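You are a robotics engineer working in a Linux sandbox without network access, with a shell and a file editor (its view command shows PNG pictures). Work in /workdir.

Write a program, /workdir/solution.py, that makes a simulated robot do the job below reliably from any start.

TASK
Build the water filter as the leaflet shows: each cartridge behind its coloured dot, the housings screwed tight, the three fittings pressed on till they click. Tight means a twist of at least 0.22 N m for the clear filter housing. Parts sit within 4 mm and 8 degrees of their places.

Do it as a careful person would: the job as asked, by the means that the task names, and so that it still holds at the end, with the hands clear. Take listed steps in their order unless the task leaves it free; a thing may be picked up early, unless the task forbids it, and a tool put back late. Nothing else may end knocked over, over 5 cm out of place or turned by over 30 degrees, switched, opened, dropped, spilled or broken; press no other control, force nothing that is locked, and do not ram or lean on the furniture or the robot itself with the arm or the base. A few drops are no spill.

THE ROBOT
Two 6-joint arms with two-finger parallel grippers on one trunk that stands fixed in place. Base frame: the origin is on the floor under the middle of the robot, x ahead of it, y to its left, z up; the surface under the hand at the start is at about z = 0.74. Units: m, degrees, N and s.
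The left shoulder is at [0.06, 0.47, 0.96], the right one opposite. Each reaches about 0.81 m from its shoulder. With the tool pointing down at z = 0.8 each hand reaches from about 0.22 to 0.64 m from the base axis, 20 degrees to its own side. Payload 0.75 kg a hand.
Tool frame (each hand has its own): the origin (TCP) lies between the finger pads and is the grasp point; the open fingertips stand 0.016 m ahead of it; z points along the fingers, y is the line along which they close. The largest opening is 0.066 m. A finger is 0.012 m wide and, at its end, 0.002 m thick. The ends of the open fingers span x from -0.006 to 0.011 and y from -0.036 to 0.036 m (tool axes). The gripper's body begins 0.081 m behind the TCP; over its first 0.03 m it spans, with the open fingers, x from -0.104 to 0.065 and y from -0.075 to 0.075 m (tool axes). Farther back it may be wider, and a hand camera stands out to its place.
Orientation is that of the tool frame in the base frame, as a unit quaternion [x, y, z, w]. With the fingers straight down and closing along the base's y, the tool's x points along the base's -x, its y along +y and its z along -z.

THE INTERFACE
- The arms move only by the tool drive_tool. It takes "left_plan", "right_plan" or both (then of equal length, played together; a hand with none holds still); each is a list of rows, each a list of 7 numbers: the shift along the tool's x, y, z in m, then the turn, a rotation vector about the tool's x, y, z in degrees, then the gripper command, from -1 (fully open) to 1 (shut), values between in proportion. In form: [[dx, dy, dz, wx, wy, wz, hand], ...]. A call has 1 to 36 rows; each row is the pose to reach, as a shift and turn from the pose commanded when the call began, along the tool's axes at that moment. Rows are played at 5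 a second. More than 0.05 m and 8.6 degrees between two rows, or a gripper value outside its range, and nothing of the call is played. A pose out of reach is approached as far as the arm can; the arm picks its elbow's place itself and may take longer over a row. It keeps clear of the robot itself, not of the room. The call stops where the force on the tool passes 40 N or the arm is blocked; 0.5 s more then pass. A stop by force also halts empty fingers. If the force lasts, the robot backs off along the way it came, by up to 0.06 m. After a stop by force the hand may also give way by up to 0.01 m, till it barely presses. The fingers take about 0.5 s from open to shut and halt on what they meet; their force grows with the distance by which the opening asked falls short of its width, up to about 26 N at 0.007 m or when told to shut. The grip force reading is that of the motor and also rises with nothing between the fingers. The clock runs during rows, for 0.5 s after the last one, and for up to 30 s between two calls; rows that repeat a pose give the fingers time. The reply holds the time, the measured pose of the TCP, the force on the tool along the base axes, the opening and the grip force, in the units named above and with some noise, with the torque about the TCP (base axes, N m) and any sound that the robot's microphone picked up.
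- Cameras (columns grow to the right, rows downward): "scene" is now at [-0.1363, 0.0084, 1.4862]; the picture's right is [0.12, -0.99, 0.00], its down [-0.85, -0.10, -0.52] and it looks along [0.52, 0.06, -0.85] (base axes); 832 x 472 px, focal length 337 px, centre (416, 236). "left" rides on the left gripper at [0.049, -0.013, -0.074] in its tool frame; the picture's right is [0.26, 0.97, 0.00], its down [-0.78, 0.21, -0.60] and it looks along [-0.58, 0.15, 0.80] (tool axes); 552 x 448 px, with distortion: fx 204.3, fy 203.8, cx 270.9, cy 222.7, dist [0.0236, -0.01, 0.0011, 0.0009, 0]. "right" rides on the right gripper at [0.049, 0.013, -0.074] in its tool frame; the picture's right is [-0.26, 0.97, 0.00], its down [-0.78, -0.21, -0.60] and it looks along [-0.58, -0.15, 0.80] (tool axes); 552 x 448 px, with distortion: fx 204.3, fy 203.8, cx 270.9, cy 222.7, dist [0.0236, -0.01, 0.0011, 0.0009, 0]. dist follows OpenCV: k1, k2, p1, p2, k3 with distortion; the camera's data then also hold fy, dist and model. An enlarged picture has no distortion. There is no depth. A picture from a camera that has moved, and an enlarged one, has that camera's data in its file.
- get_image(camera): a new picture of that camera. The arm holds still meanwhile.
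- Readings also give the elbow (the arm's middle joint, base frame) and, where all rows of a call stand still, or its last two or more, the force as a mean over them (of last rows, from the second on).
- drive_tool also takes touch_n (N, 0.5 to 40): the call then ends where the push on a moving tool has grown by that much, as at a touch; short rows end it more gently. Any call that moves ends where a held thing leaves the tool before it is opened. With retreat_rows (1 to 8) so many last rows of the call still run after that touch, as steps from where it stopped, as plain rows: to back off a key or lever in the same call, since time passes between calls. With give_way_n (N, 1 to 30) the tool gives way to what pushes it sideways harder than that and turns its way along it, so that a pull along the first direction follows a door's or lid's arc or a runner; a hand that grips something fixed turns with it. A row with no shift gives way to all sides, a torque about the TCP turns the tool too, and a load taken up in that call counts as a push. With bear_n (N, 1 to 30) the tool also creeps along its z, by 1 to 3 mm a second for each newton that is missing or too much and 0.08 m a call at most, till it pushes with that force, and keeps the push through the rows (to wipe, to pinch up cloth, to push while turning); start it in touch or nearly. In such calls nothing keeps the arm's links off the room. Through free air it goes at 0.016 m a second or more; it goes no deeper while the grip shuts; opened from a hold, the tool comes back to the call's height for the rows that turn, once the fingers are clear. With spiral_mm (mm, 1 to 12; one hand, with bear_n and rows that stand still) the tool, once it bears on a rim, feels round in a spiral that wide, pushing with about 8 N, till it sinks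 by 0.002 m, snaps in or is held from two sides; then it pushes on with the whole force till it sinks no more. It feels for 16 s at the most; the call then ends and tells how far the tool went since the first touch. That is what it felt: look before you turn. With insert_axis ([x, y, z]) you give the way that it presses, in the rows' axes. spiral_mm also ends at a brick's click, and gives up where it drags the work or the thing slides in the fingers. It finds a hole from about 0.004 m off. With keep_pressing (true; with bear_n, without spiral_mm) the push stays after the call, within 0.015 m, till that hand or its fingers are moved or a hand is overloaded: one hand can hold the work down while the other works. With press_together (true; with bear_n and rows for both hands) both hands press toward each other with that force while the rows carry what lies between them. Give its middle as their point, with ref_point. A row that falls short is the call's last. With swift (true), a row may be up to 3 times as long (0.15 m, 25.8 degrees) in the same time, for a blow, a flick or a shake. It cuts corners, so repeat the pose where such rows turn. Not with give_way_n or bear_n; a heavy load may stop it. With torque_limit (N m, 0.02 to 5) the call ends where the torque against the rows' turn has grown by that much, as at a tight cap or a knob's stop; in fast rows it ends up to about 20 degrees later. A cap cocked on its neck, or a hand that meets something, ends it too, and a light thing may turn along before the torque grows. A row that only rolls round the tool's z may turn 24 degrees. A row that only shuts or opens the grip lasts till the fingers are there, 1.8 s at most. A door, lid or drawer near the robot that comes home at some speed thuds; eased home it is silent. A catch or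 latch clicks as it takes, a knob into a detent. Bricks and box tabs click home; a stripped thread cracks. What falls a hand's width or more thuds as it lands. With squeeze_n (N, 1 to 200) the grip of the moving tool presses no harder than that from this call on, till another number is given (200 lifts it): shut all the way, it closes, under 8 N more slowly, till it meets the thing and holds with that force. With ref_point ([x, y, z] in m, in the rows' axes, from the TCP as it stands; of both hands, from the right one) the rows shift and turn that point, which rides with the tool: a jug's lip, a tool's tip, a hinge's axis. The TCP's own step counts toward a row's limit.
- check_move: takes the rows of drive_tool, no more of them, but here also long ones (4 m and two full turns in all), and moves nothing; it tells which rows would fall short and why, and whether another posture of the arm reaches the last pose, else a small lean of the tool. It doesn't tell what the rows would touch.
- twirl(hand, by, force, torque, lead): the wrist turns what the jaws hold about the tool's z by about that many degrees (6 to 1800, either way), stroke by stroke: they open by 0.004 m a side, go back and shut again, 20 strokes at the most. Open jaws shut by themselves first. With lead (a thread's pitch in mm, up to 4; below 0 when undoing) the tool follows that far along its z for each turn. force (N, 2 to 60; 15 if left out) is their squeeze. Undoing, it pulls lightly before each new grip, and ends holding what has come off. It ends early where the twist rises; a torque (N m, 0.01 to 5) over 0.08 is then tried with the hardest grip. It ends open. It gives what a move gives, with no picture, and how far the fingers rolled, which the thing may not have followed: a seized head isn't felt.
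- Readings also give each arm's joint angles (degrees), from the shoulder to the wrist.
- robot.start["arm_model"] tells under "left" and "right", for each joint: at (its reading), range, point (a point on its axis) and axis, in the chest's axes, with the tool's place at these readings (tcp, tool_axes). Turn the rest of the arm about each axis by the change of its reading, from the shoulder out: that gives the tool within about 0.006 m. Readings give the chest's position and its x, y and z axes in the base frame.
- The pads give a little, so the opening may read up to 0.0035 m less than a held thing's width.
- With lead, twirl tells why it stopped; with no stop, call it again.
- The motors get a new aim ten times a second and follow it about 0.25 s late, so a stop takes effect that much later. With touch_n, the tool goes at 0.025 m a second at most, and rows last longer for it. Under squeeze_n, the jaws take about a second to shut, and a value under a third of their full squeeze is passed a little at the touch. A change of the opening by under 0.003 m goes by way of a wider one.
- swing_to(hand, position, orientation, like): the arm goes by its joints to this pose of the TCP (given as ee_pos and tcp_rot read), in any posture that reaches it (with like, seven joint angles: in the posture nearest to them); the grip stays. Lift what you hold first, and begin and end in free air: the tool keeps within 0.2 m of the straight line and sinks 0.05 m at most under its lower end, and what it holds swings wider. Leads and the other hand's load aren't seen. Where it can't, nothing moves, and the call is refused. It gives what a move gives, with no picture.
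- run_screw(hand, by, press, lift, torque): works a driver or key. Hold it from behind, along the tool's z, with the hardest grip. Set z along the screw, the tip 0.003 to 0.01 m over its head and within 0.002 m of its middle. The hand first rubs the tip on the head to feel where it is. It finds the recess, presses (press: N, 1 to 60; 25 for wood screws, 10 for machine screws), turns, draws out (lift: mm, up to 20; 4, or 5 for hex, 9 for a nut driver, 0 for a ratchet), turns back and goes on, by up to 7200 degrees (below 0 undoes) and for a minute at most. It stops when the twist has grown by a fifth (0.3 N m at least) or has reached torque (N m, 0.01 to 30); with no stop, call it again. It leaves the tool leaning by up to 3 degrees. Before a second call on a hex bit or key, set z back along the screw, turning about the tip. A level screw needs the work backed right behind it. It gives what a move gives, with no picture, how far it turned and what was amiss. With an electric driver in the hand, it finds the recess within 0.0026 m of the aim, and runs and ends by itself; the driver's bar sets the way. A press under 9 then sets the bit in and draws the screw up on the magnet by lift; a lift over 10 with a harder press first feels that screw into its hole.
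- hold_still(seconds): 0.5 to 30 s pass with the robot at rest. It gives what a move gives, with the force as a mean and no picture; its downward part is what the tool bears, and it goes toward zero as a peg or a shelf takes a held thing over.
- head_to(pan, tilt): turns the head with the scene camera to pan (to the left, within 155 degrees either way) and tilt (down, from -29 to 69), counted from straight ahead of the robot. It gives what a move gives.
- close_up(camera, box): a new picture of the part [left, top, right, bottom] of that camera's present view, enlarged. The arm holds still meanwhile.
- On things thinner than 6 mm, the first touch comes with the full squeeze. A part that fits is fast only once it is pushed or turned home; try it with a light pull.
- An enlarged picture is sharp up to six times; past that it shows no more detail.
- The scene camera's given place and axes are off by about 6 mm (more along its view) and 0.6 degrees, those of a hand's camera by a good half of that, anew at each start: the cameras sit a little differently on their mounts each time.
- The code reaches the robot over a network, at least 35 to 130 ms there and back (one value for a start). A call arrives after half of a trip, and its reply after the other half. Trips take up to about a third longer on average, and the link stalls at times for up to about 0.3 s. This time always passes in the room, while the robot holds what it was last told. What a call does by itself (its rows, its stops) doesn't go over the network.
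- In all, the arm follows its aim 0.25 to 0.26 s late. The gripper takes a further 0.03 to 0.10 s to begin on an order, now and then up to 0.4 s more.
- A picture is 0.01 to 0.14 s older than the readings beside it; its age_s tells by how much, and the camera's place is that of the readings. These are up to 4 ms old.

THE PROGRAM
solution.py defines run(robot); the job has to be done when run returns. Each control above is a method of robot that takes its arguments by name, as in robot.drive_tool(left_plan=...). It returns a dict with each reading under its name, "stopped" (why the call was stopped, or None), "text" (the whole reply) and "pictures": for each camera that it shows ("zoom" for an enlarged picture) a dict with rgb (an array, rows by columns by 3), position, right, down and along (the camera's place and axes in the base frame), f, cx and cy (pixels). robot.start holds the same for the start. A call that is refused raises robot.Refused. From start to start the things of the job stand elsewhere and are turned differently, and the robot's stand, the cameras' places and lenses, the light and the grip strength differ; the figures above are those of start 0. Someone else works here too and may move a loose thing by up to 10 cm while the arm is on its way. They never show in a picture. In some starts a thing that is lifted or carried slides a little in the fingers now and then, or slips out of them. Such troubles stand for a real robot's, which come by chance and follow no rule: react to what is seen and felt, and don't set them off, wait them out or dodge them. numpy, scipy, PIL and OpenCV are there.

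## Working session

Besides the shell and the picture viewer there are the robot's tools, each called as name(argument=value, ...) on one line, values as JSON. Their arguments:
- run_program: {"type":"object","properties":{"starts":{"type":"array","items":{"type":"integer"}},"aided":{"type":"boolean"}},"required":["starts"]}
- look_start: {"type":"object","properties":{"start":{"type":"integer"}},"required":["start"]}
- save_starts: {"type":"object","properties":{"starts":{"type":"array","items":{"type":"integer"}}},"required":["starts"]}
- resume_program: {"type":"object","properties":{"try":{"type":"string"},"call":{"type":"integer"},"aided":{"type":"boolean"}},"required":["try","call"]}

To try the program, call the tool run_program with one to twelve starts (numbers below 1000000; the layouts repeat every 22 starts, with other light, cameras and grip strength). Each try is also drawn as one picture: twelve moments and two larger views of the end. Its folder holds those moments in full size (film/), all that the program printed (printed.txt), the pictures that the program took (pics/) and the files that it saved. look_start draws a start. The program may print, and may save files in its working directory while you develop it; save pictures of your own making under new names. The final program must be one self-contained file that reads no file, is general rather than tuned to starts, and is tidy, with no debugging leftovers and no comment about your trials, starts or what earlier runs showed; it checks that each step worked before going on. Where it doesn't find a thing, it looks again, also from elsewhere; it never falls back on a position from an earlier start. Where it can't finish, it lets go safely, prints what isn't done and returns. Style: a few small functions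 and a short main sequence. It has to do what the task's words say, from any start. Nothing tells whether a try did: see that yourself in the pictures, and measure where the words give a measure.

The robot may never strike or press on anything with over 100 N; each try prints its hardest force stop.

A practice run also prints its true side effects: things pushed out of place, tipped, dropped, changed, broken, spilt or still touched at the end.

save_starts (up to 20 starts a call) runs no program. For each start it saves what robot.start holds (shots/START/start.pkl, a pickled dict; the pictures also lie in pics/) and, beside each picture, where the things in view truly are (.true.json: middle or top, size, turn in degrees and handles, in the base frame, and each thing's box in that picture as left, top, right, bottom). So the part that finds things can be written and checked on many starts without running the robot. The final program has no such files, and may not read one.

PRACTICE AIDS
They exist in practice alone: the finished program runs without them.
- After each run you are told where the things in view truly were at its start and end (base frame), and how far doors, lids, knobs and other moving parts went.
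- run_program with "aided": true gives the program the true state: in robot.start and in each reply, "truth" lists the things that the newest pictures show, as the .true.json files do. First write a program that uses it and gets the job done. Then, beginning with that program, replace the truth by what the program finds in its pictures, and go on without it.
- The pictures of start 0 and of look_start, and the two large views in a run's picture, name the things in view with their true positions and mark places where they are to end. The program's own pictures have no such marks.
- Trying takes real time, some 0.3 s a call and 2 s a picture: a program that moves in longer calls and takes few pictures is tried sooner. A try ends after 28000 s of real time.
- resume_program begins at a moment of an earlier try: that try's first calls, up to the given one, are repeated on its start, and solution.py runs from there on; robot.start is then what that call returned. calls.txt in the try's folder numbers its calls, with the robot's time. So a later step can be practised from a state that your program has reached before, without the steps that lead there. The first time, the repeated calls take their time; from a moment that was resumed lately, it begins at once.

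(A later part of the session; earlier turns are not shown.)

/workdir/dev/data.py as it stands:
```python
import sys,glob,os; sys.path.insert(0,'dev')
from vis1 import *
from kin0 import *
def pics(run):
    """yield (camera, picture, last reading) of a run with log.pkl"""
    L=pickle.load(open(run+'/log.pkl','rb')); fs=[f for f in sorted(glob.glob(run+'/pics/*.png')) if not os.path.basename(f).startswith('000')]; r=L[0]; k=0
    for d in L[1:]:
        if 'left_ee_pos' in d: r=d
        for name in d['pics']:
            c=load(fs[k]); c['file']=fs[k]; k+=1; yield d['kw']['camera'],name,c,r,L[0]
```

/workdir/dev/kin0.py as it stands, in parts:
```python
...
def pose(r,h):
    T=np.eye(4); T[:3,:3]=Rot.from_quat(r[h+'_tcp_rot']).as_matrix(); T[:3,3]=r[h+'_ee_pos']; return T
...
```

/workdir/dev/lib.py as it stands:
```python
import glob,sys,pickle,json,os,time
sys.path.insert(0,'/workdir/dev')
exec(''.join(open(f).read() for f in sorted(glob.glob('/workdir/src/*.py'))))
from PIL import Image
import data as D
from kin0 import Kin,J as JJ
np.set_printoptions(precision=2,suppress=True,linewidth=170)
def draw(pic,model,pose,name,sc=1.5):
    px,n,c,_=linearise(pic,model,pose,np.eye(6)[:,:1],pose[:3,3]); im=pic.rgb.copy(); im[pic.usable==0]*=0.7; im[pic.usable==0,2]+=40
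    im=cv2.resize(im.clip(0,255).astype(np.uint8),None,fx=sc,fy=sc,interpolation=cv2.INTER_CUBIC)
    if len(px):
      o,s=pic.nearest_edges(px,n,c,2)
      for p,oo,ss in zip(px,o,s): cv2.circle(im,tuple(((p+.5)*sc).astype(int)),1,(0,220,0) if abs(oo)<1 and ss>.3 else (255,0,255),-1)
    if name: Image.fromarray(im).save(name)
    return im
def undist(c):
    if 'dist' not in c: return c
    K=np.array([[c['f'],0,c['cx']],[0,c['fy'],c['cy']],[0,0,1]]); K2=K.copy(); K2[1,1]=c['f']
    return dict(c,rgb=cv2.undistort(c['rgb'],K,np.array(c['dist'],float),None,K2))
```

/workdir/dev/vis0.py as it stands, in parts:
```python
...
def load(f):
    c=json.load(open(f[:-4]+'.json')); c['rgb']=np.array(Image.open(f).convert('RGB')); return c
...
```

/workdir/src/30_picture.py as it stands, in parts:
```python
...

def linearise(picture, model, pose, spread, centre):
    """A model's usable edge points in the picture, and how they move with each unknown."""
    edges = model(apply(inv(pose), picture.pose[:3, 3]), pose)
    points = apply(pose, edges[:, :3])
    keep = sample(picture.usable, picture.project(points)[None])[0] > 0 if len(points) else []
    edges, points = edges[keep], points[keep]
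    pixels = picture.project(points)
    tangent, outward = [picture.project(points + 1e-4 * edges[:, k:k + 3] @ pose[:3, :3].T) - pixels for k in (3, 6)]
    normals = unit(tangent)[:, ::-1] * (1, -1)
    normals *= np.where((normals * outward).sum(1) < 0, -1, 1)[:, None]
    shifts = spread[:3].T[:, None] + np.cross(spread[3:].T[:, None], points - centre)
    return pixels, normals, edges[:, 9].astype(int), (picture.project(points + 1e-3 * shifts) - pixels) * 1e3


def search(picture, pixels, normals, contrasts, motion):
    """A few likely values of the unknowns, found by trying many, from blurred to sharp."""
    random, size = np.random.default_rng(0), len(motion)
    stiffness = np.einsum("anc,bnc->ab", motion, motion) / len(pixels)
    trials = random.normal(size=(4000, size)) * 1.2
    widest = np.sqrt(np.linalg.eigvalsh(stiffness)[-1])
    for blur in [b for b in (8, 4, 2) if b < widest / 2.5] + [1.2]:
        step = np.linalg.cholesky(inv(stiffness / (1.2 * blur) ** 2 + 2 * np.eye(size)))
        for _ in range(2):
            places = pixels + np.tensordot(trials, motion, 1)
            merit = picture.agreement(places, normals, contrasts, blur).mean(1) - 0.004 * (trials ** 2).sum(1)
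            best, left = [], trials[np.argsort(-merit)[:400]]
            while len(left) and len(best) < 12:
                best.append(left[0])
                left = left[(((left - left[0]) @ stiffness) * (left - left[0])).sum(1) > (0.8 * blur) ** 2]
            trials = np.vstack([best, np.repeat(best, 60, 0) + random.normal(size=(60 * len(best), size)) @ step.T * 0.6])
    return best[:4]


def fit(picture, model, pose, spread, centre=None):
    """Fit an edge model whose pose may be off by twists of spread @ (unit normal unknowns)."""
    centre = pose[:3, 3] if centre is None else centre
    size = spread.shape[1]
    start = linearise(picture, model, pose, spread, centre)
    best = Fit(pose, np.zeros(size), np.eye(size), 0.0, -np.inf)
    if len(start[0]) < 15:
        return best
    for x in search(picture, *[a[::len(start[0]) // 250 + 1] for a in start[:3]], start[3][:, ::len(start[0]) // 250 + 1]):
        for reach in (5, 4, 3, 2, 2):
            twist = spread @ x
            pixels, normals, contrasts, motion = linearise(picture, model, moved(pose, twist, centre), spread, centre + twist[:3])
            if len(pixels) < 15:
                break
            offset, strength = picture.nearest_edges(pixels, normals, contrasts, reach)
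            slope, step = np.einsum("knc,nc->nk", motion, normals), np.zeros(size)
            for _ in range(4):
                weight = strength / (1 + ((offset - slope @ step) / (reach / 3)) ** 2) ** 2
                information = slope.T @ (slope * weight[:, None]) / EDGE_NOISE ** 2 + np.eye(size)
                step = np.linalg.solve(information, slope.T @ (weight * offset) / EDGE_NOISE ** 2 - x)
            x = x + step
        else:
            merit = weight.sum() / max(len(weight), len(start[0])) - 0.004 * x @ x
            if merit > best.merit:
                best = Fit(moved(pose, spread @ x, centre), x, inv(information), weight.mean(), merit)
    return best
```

View /tmp/m.png

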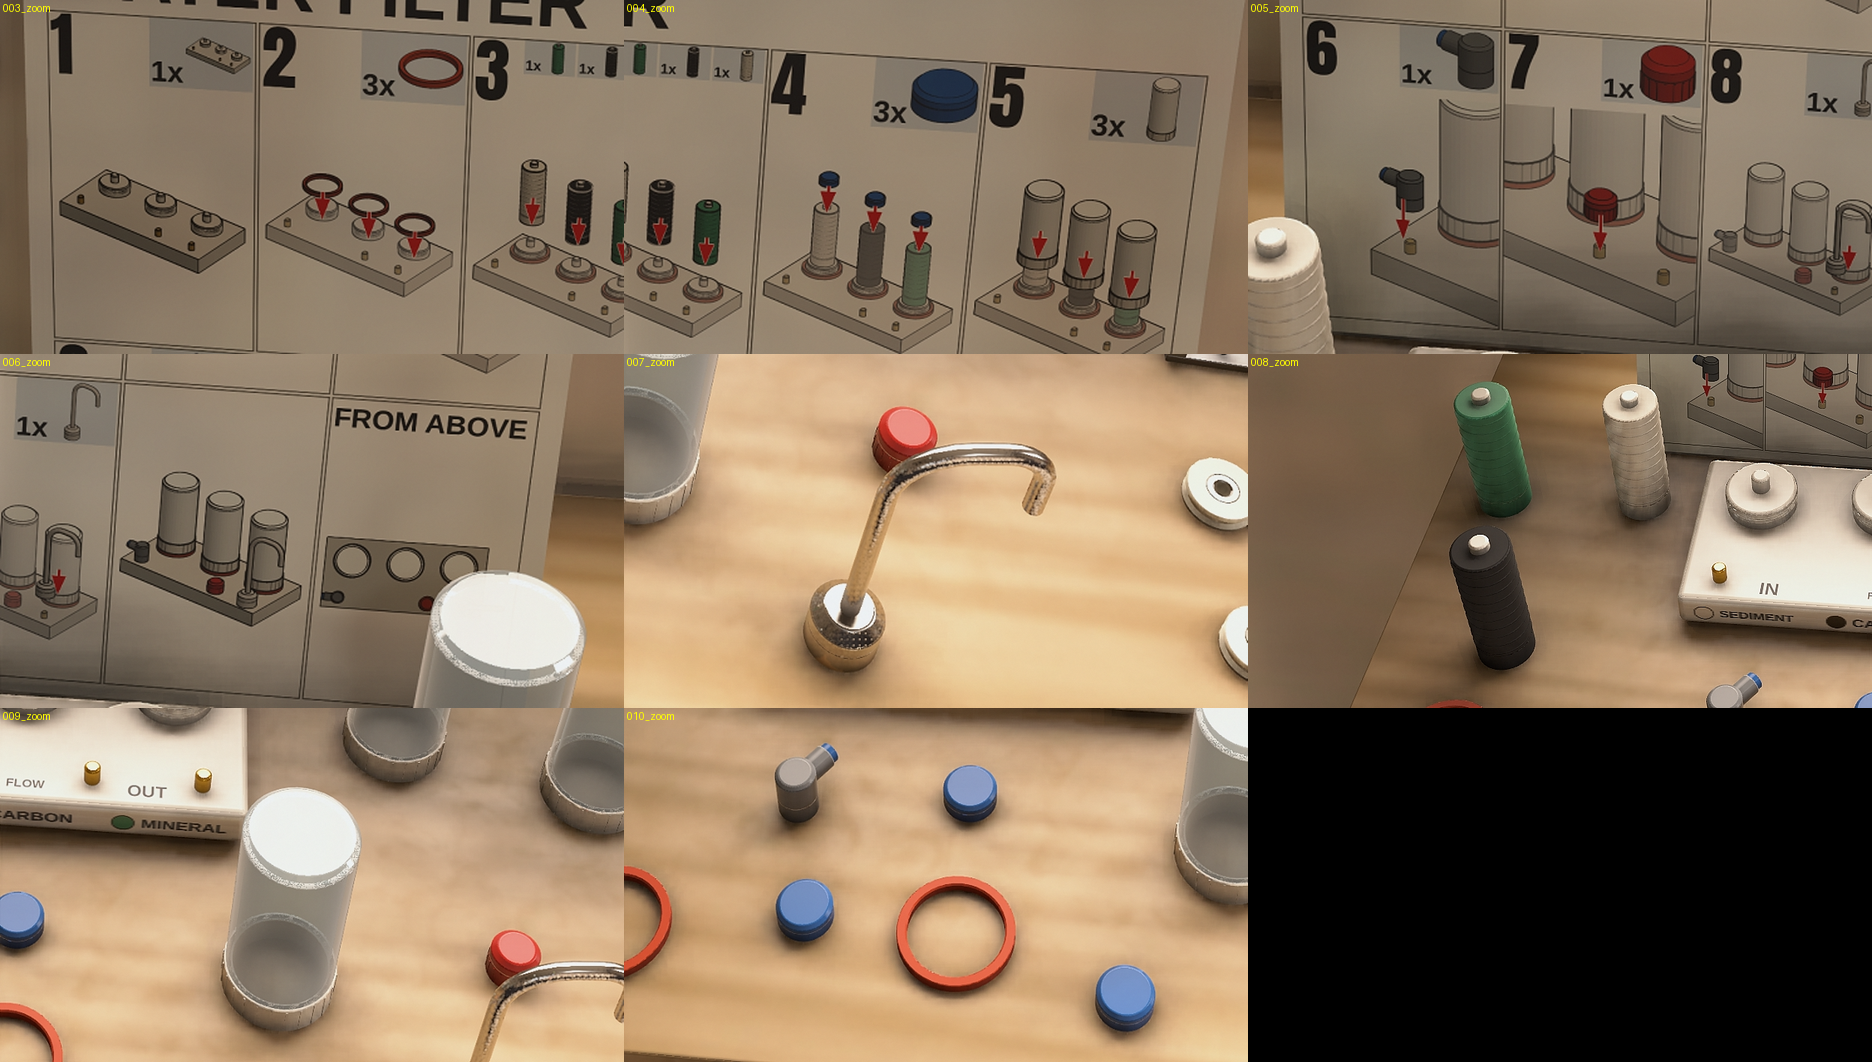

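View /tmp/m2.png

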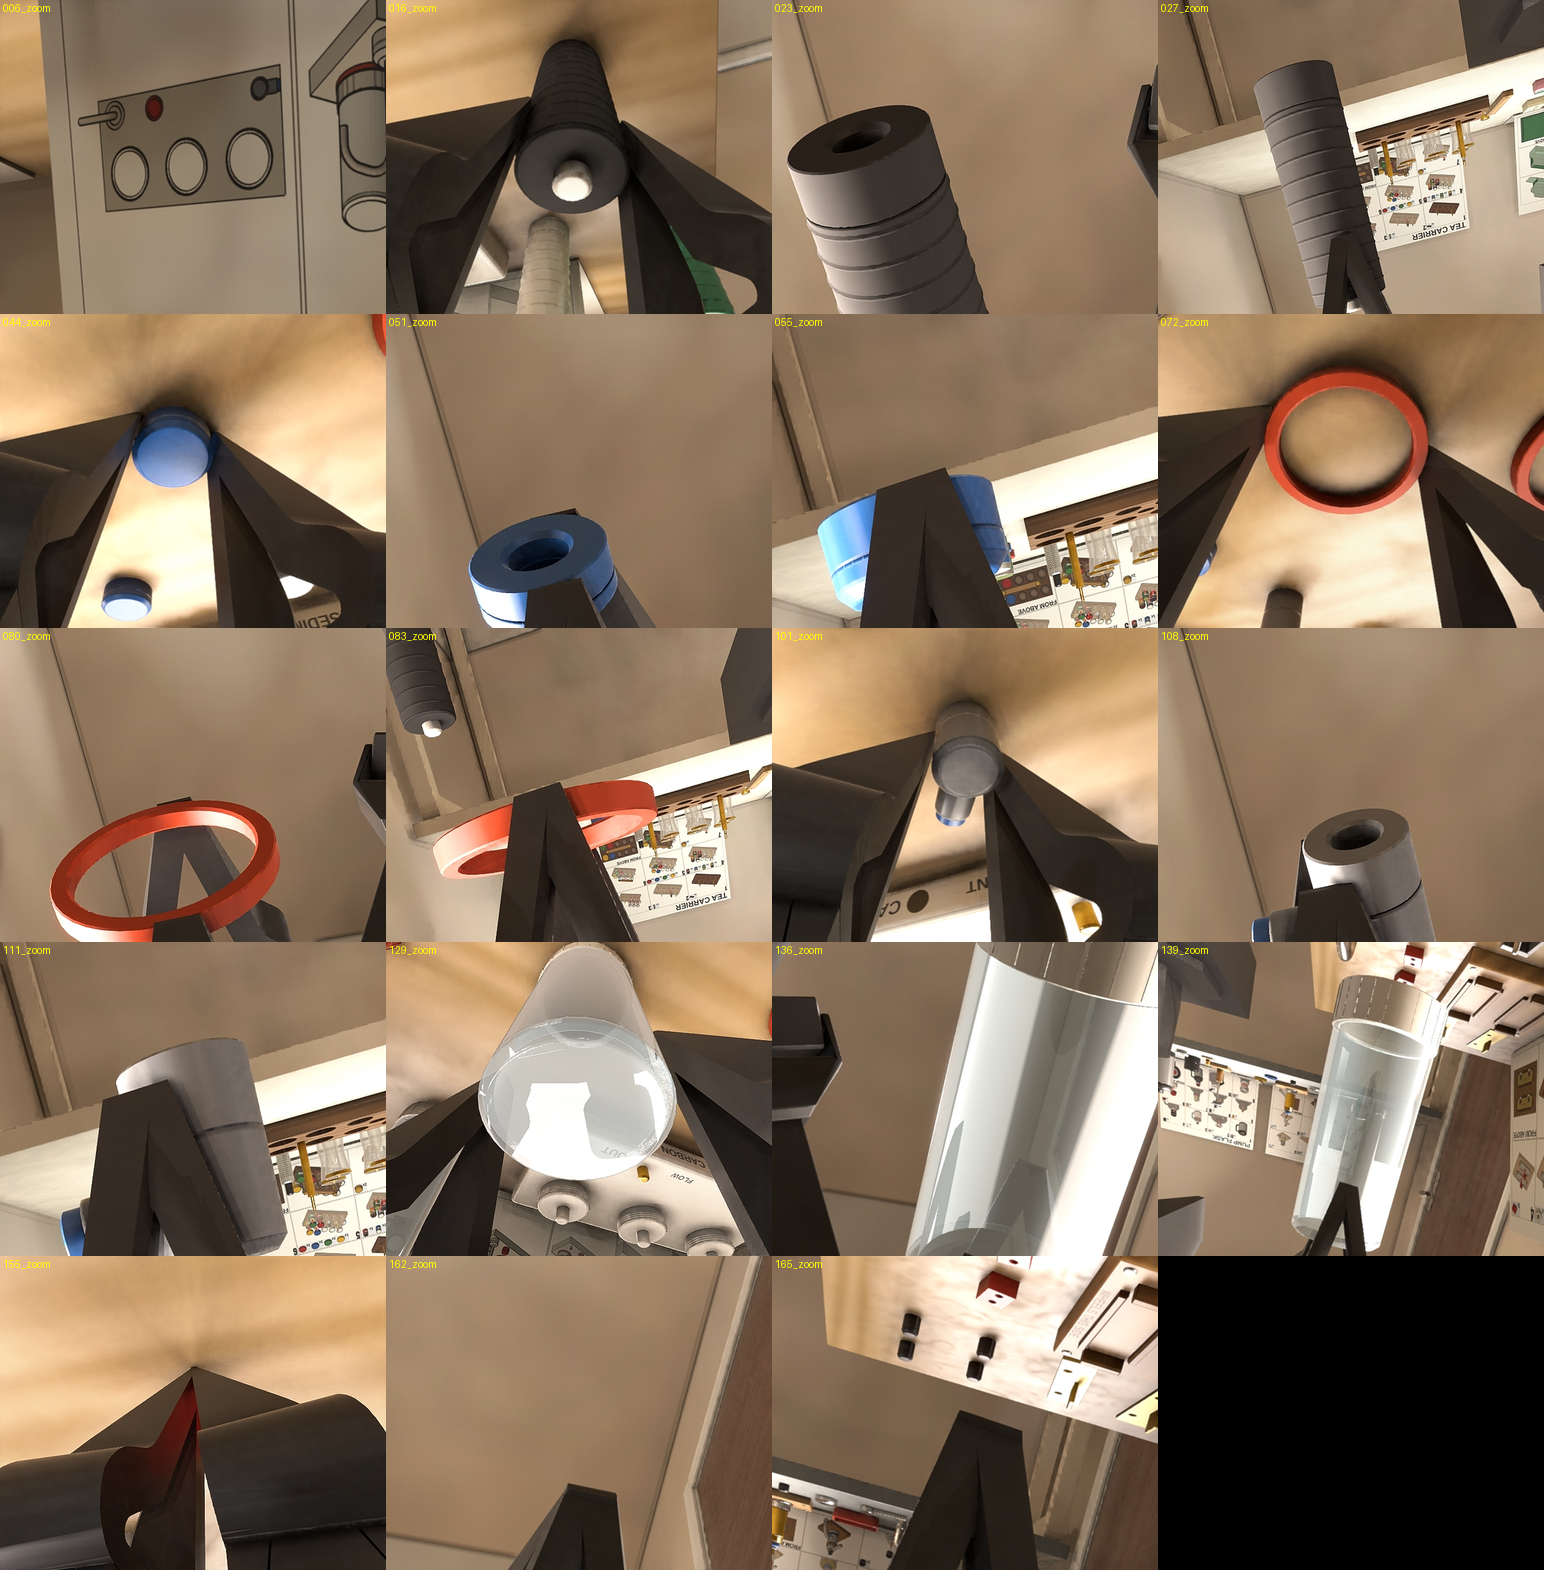

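```bash
cd /workdir; python3 -c "
import pickle,numpy as np,json
np.set_printoptions(precision=4,suppress=True,linewidth=170)
s=pickle.load(open('shots/0/start.pkl','rb'))
print([k for k in s])
for h in ('left','right'):
    m=s['arm_model'][h]
    for k,v in m.items(): print(h,k,v)
for i in range(20):
    t=json.load(open(f'shots/{i}/pics/000_scene.true.json'))['things']
    b=[x for x in t if 'base' in x['name']]
    print(i,b[0]['centre'] if b else None,b[0]['yaw'] if b else None,len(t),end=' | ')
"; cat runs/007_start7/pics/*_zoom.json | head -c 700; tail -5 runs/008_start7/calls.txt | cut -c1-300
```

```text
['stopped', 'text', 'clock', 'left_ee_pos', 'left_tcp_rot', 'left_force', 'left_moment', 'left_gripper_width', 'left_grip_force', 'left_joint angles', 'left_elbow', 'right_ee_pos', 'right_tcp_rot', 'right_force', 'right_moment', 'right_gripper_width', 'right_grip_force', 'right_joint angles', 'right_elbow', 'chest position', 'chest axes', 'head pan, tilt', 'pictures', 'arm_model']
left at [41.06, 9.03, 0.0, 84.07, -0.03, 87.87, 40.83]
left range [[-175.0, 175.0], [-104.0, 70.0], [0.0, 0.0], [2.0, 178.0], [-175.0, 175.0], [-105.0, 126.0], [-175.0, 175.0]]
left point [[0.06, 0.47, -0.048], [0.06, 0.47, 0.0], [0.06, 0.47, 0.0], [0.1398, 0.4004, 0.2869], [0.2904, 0.2693, 0.2761], [0.3657, 0.2037, 0.2707], [0.3644, 0.2049, 0.166]]
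left axis [[0.0, 0.0, -1.0], [0.6569, 0.754, 0.0], [0.0, 0.0, 0.0], [0.6569, 0.754, 0.0], [-0.7529, 0.6559, 0.0541], [0.6569, 0.754, 0.0005], [0.0125, -0.0115, 0.9999]]
left slides [False, False, False, False, False, False, False]
left tcp [0.3633, 0.206, 0.071]
left tool_axes [[-0.9999, 0.0031, 0.0117], [0.0033, 0.9999, 0.0115], [-0.0117, 0.0115, -0.9999]]
right at [42.34, 13.73, 0.0, 81.02, 0.07, 86.18, 42.06]
right range [[-175.0, 175.0], [-104.0, 70.0], [0.0, 0.0], [2.0, 178.0], [-175.0, 175.0], [-105.0, 126.0], [-175.0, 175.0]]
right point [[0.06, -0.47, -0.0481], [0.06, -0.47, 0.0], [0.06, -0.47, 0.0], [0.1554, -0.3831, 0.2773], [0.3027, -0.2488, 0.2607], [0.3764, -0.1817, 0.2524], [0.375, -0.1828, 0.1477]]
right axis [[0.0, 0.0, 1.0], [-0.6735, 0.7392, 0.0], [0.0, 0.0, 0.0], [-0.6735, 0.7392, 0.0], [0.7366, 0.6712, -0.0829], [-0.6735, 0.7392, 0.0012], [-0.0128, -0.0101, -0.9999]]
right slides [False, False, False, False, False, False, False]
right tcp [0.3739, -0.1837, 0.0527]
right tool_axes [[-0.9999, -0.004, 0.0121], [-0.0042, 0.9999, -0.01], [-0.012, -0.0101, -0.9999]]
0 [0.507, 0.076, 0.767] -89.0 16 | 1 [0.495, -0.04, 0.767] -90.0 16 | 2 [0.529, 0.025, 0.767] -90.0 16 | 3 [0.579, -0.135, 0.767] -92.0 16 | 4 [0.507, 0.043, 0.767] -89.0 16 | 5 [0.545, 0.01, 0.767] -90.0 16 | 6 [0.492, -0.019, 0.767] -89.0 16 | 7 [0.448, -0.006, 0.767] -89.0 16 | 8 [0.504, -0.131, 0.767] -89.0 16 | 9 [0.55, -0.043, 0.767] -89.0 16 | 10 [0.495, -0.09, 0.767] -90.0 16 | 11 [0.489, -0.089, 0.767] -89.0 16 | 12 [0.495, 0.01, 0.767] -90.0 16 | 13 [0.484, -0.04, 0.767] -90.0 16 | 14 [0.497, 0.05, 0.767] -91.0 16 | 15 [0.495, -0.04, 0.767] -90.0 16 | 16 [0.52, 0.011, 0.767] -89.0 16 | 17 [0.597, -0.089, 0.767] -90.0 16 | 18 [0.538, 0.028, 0.767] -91.0 16 | 19 [0.495, -0.04, 0.767] -90.0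 16 | {"position": [-0.1233, 0.0002, 1.5019], "right": [0.0013, -1.0, 0.0], "down": [-0.7316, -0.001, -0.6818], "along": [0.6818, 0.0009, -0.7316], "f": 1974.8, "cx": 404.1, "cy": 66.6, "age_s": 0.043}{"position": [-0.1233, 0.0002, 1.5019], "right": [0.0013, -1.0, 0.0], "down": [-0.7316, -0.001, -0.6818], "along": [0.6818, 0.0009, -0.7316], "f": 921.6, "cx": 618.5, "cy": 116.7, "age_s": 0.053}{"position": [-0.1233, 0.0002, 1.5019], "right": [0.0013, -1.0, 0.0], "down": [-0.7316, -0.001, -0.6818], "along": [0.6818, 0.0009, -0.7316], "f": 917.2, "cx": 203.5, "cy": 115.9, "age_s": 0.03}{"position": [0.3032, 0.1302, 1.0384], "right": [0.6139, 0.7891, -0.0201], "down": [0.5996, -0.4496, 0.662], "along"80 77.7 s drive_tool
81 78.5 s drive_tool
82 79.3 s drive_tool
83 80.1 s drive_tool
84 81.5 s drive_tool
```

```bash
cd /workdir; cp -r src /workdir/dev/src_old
cat > src/00_head.py <<'EOF'
"""Builds the water filter of the leaflet: rings, cartridges, end pieces, housings, fittings."""
from collections import namedtuple

import cv2
import numpy as np
from numpy import radians
from numpy.linalg import cholesky, inv, norm
from scipy.linalg import block_diag
from scipy.ndimage import gaussian_filter1d
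from scipy.spatial.transform import Rotation

TABLE = 0.74
UP = np.array([0.0, 0.0, 1.0])
Fit = namedtuple("Fit", "pose unknowns covariance quality merit")
FAINT = 12.0
EDGE_NOISE = 1.5

EOF
cat > src/10_geometry.py <<'EOF'
# ---------------------------------------------------------------- geometry

def frame(position=(0, 0, 0), rotvec=(0, 0, 0)):
    T = np.eye(4)
    T[:3, :3] = cv2.Rodrigues(np.array(rotvec, float))[0]
    T[:3, 3] = position
    return T


def twisted(T, twist):
    """T after a shift and a turn, both given in its own axes."""
    return T @ frame(twist[:3], twist[3:])


def difference(A, B):
    """The twist that takes B to A."""
    D = inv(B) @ A
    return np.r_[D[:3, 3], Rotation.from_matrix(D[:3, :3]).as_rotvec()]


def apply(T, points):
    return np.asarray(points, float) @ T[:3, :3].T + T[:3, 3]


def raised(T, height):
    return frame(UP * height) @ T


def yaw_of(T):
    """The turn about the upright axis, for a thing that stands and for a tool alike."""
    return np.arctan2(-T[0, 1], T[1, 1])


def tool_pose(position, azimuth, tilt):
    """A tool that points toward the azimuth, tilted that far from straight down."""
    return frame(position, UP * azimuth) @ frame(rotvec=(0, np.pi - tilt, 0))


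def line(A, B, step):
    """Poses from A to B, at most step apart (a radian counts as 0.3 m)."""
    twist = difference(B, A)
    count = int(max(norm(twist[:3]), norm(twist[3:]) * 0.3) / step) + 1
    return [twisted(A, twist * k / count) for k in range(1, count + 1)]


def wrapped(angle):
    return (angle + np.pi) % (2 * np.pi) - np.pi


def unit(v):
    return v / (norm(v, axis=-1, keepdims=True) + 1e-12)


def deviations(mm, degrees):
    """Standard deviations of a twist; each of the two may be one number or three."""
    return np.r_[np.ones(3) * mm / 1000, np.ones(3) * radians(degrees)]


def hidden_by(points, eye, cylinders):
    """Which points lie behind upright cylinders (x, y, radius, bottom, top), seen from eye."""
    hidden = np.zeros(len(points), bool)
    ray = eye - points
    for x, y, radius, bottom, top in cylinders:
        q = points[:, :2] - (x, y)
        a, b = (ray[:, :2] ** 2).sum(1) + 1e-12, (q * ray[:, :2]).sum(1)
        root = np.sqrt(np.maximum(b * b - a * ((q ** 2).sum(1) - radius ** 2), 0))
        span = np.sort((np.array([[bottom], [top]]) - points[:, 2]) / (ray[:, 2] + 1e-12), axis=0)
        hidden |= np.maximum(np.maximum((-b - root) / a, span[0]), 1e-3) < np.minimum((root - b) / a, span[1])
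    return hidden

EOF
python3 - <<'EOF'
s=open('/workdir/src/30_picture.py').read()
s=s.replace('def linearise(picture, model, pose, spread, centre):','def linearise(picture, model, pose, spread):')
s=s.replace('''    shifts = spread[:3].T[:, None] + np.cross(spread[3:].T[:, None], points - centre)
''','''    shifts = (spread[:3].T[:, None] + np.cross(spread[3:].T[:, None], edges[:, :3])) @ pose[:3, :3].T
''')
s=s.replace('def fit(picture, model, pose, spread, centre=None):','def fit(picture, model, pose, spread):')
s=s.replace('''    centre = pose[:3, 3] if centre is None else centre
''','')
s=s.replace('linearise(picture, model, pose, spread, centre)','linearise(picture, model, pose, spread)')
s=s.replace('''            twist = spread @ x
''','').replace('moved(pose, twist, centre), spread, centre + twist[:3])','twisted(pose, spread @ x), spread)').replace('moved(pose, spread @ x, centre)','twisted(pose, spread @ x)')
s=s.replace('np.linalg.cholesky','cholesky')
open('/workdir/src/30_picture.py','w').write(s+'\n')
s=open('/workdir/dev/lib.py').read().replace(',np.eye(6)[:,:1],pose[:3,3])',',np.eye(6)[:,:1])')
open('/workdir/dev/lib.py','w').write(s)
EOF
cat dev/vis1.py | head -20; cat dev/fing.py | head -30; sed -n 1,30p dev/e3.py
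```

```text
from vis0 import *
from scipy.ndimage import gaussian_filter1d
def turned(profile,eye,n=48,at=(0,0)):
    """edge points/tangents of a solid of revolution; profile rows (r,z,crease) from the top down"""
    pr=np.array(profile,float); e=eye-[at[0],at[1],0]; d=np.hypot(e[0],e[1]); phi=np.arctan2(e[1],e[0])
    a=phi+np.arange(n)*2*np.pi/n; u=np.c_[np.cos(a),np.sin(a),0*a]; t=np.c_[-np.sin(a),np.cos(a),0*a]
    nr,nz=-np.diff(pr[:,1]),np.diff(pr[:,0])
    face=nr[:,None]*(u@e-pr[:-1,:1])+(nz*(e[2]-pr[:-1,1]))[:,None]>0
    face=np.vstack([np.full(n,e[2]>pr[0,1]),face,np.full(n,e[2]<pr[-1,1])])
    P=[];T=[];ID=[]
    for k,(r,z,cr) in enumerate(pr):
        m=(face[k]!=face[k+1])|(face[k]&(cr>0))
        if cr<0: continue
        P.append(u[m]*r+[0,0,z]);T.append(t[m]); ID+= [k]*m.sum()
    for j in range(len(pr)-1):
        if abs(nr[j])<1e-9: continue
        c=(pr[j,0]-nz[j]*(e[2]-pr[j,1])/nr[j])/d
        m=int(np.hypot(nr[j],nz[j])/(pr[j,0]*2*np.pi/n))
        if abs(c)<1 and m>0:
            for s in(1,-1):
import sys; sys.path.insert(0,"dev")
from data import *
names='xn xf fx ox oy ty fy y0'.split(); g=np.array([8,-2.5,-12,14.3,14.7,1.7,3,0])
def model(g,w):
    xn,xf,fx,ox,oy,ty,fy,y0=g/1000; P=[];T=[];I=[]
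    for s in(1,-1):
        for k,(a,b,n) in enumerate((([xn,y0,.016],[xf,y0,.016],6),([xf,y0,.016],[fx,fy,-.035],25),([xn,ty,.016],[ox,oy,-.015],18))):
            a,b=[(np.array(p)+[0,w/2,0])*[1,s,1] for p in(a,b)]; t=(np.arange(n)[:,None]+1)/(n+1)
            P.append(a+(b-a)*t);T.append(np.tile((b-a)/np.linalg.norm(b-a),(n,1)));I+=[k+(s<0)*3]*n
    return np.vstack(P),np.vstack(T),np.array(I)
obs=[];M=[]
for st in(0,1,7,8,12,15):
    for h in('left','right'):
        o=[(c,r[h+'_gripper_width'],np.linalg.inv(pose(r,h))@campose(c)) for cam,name,c,r,s in pics('runs/007_start%d'%st) if name==h]
        M.append(o[0][2]); 
        for c,w,_ in o: c['img']=np.log(c['rgb'].astype(np.float32)+10)*60; obs.append((len(M)-1,c,w))
print(M[0].round(4),M[1].round(4),sep='\n'); M0=[m.copy() for m in M]
if len(sys.argv)>1:
  k,c,w=obs[4*2]; 
  for uv,y in [((207,163),-1),((207,181),-1),((110,366),-1),((343,197),1),((335,212),1),((376,392),1)]:
    x=cv2.undistortPoints(np.array([[uv]],float),np.array([[c['f'],0,c['cx']],[0,c['fy'],c['cy']],[0,0,1]]),np.array(c['dist'],float)).ravel(); d=M[k][:3,:3]@np.r_[x,1]; p=M[k][:3,3]; print(p+d*(y*w/2-p[1])/d[1])
for it,L in enumerate([24,20,16,12,10,8,6,4,3,3,2,2]):
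    rows=[];res=[];ws=[];ids=[]
    for k,c,w in obs:
        P,Tn,I=model(g,w); T=np.linalg.inv(M[k]); uv,n=normals(c,T,P,Tn)
        inner=np.sign(P[:,1]); mid=proj(c,T,np.c_[0*inner+.002,inner*(w/2+.004),P[:,2].clip(None,.008)]); n*=np.sign(((uv-mid)*n).sum(1))[:,None]
        s,gr=profiles(c['img'],uv,n,L); m=np.maximum(gr.mean(2),0); i=(m*np.exp(-(s/L)**2/2))[:,1:-1].argmax(1)+1; r=np.arange(len(m)); a,b,cc=m[r,i-1],m[r,i],m[r,i+1]
        d=s[i]+np.clip(0.25*(a-cc)/np.minimum(a-2*b+cc,-1e-9),-.5,.5); Jm=np.zeros((len(P),len(g)+6*len(M)))
        for j in range(len(g)):
            g2=g.copy(); g2[j]+=1e-3; Jm[:,j]=((proj(c,T,model(g2,w)[0])-uv)*n).sum(1)/1e-3
def run(robot):
    x=X(robot)
    try:
        b=[t for t in robot.start['truth'] if 'base' in t['name']][0]['centre']
        x.go('left',tool([0.28,0.38,1.05],-20,0)); x.go('right',tool([0.28,-0.38,1.05],20,0))
        x.call('head_to',pan=0,tilt=47)
        x.call('get_image',camera='scene')
        for p in ([b[0],b[1],0.77],[b[0]-0.05,b[1]+0.2,0.77],[b[0]-0.05,b[1]-0.2,0.77]):
            c=x.call('get_image',camera='scene')['pictures']['scene'] if p[1]==b[1] else c
            q=np.array([c['right'],c['down'],c['along']])@(np.array(p)-c['position']); u=q[:2]/q[2]*c['f']+[c['cx'],c['cy']]
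            w=70 if p[1]==b[1] else 150
            x.call('close_up',camera='scene',box=[int(v) for v in(u[0]-w,u[1]-w*.567,u[0]+w,u[1]+w*.567)])
        for h,s in(('left',1),('right',-1)):
            sh=np.array([0.06,0.47*s]); 
            x.go(h,tool([0.35,0.2*s,1.0],-30*s,0))
            for g in(-1,-0.3,0.5,-1):
                x.setgrip(h,g); x.call('hold_still',seconds=0.5); x.call('get_image',camera=h)
            for dx,dy,z,daz,t in [(-0.10,0.10,0.97,0,5),(-0.06,0.06,0.93,30,15),(-0.05,0.0,0.93,-30,30),(0.0,0.07,0.87,0,30),(-0.04,0.02,0.87,25,40),(-0.04,0.06,0.87,-25,25),(-0.02,0.0,0.86,0,42),(-0.12,0.0,0.95,45,10),(-0.12,0.1,0.95,-60,5)]:
                p=np.array([b[0]+dx,b[1]+dy*s,z]); v=p[:2]-sh; az=np.degrees(np.arctan2(v[1],v[0]))+daz*s
                T=tool(p,az,t); W=p-0.2*T[:3,2]
                if np.linalg.norm(W-[0.06,0.47*s,0.96])>0.595: continue
                x.go(h,tool([*x.pose(h)[:2,3],0.95],az,t)); x.go(h,T,it=2); x.call('hold_still',seconds=0.5)
                x.call('close_up',camera=h,box=[96,0,456,292])
            x.go(h,tool([*x.pose(h)[:2,3],0.99],az,t)); x.go(h,tool([0.28,0.38*s,1.05],-20*s,0))
    finally: x.save()
```

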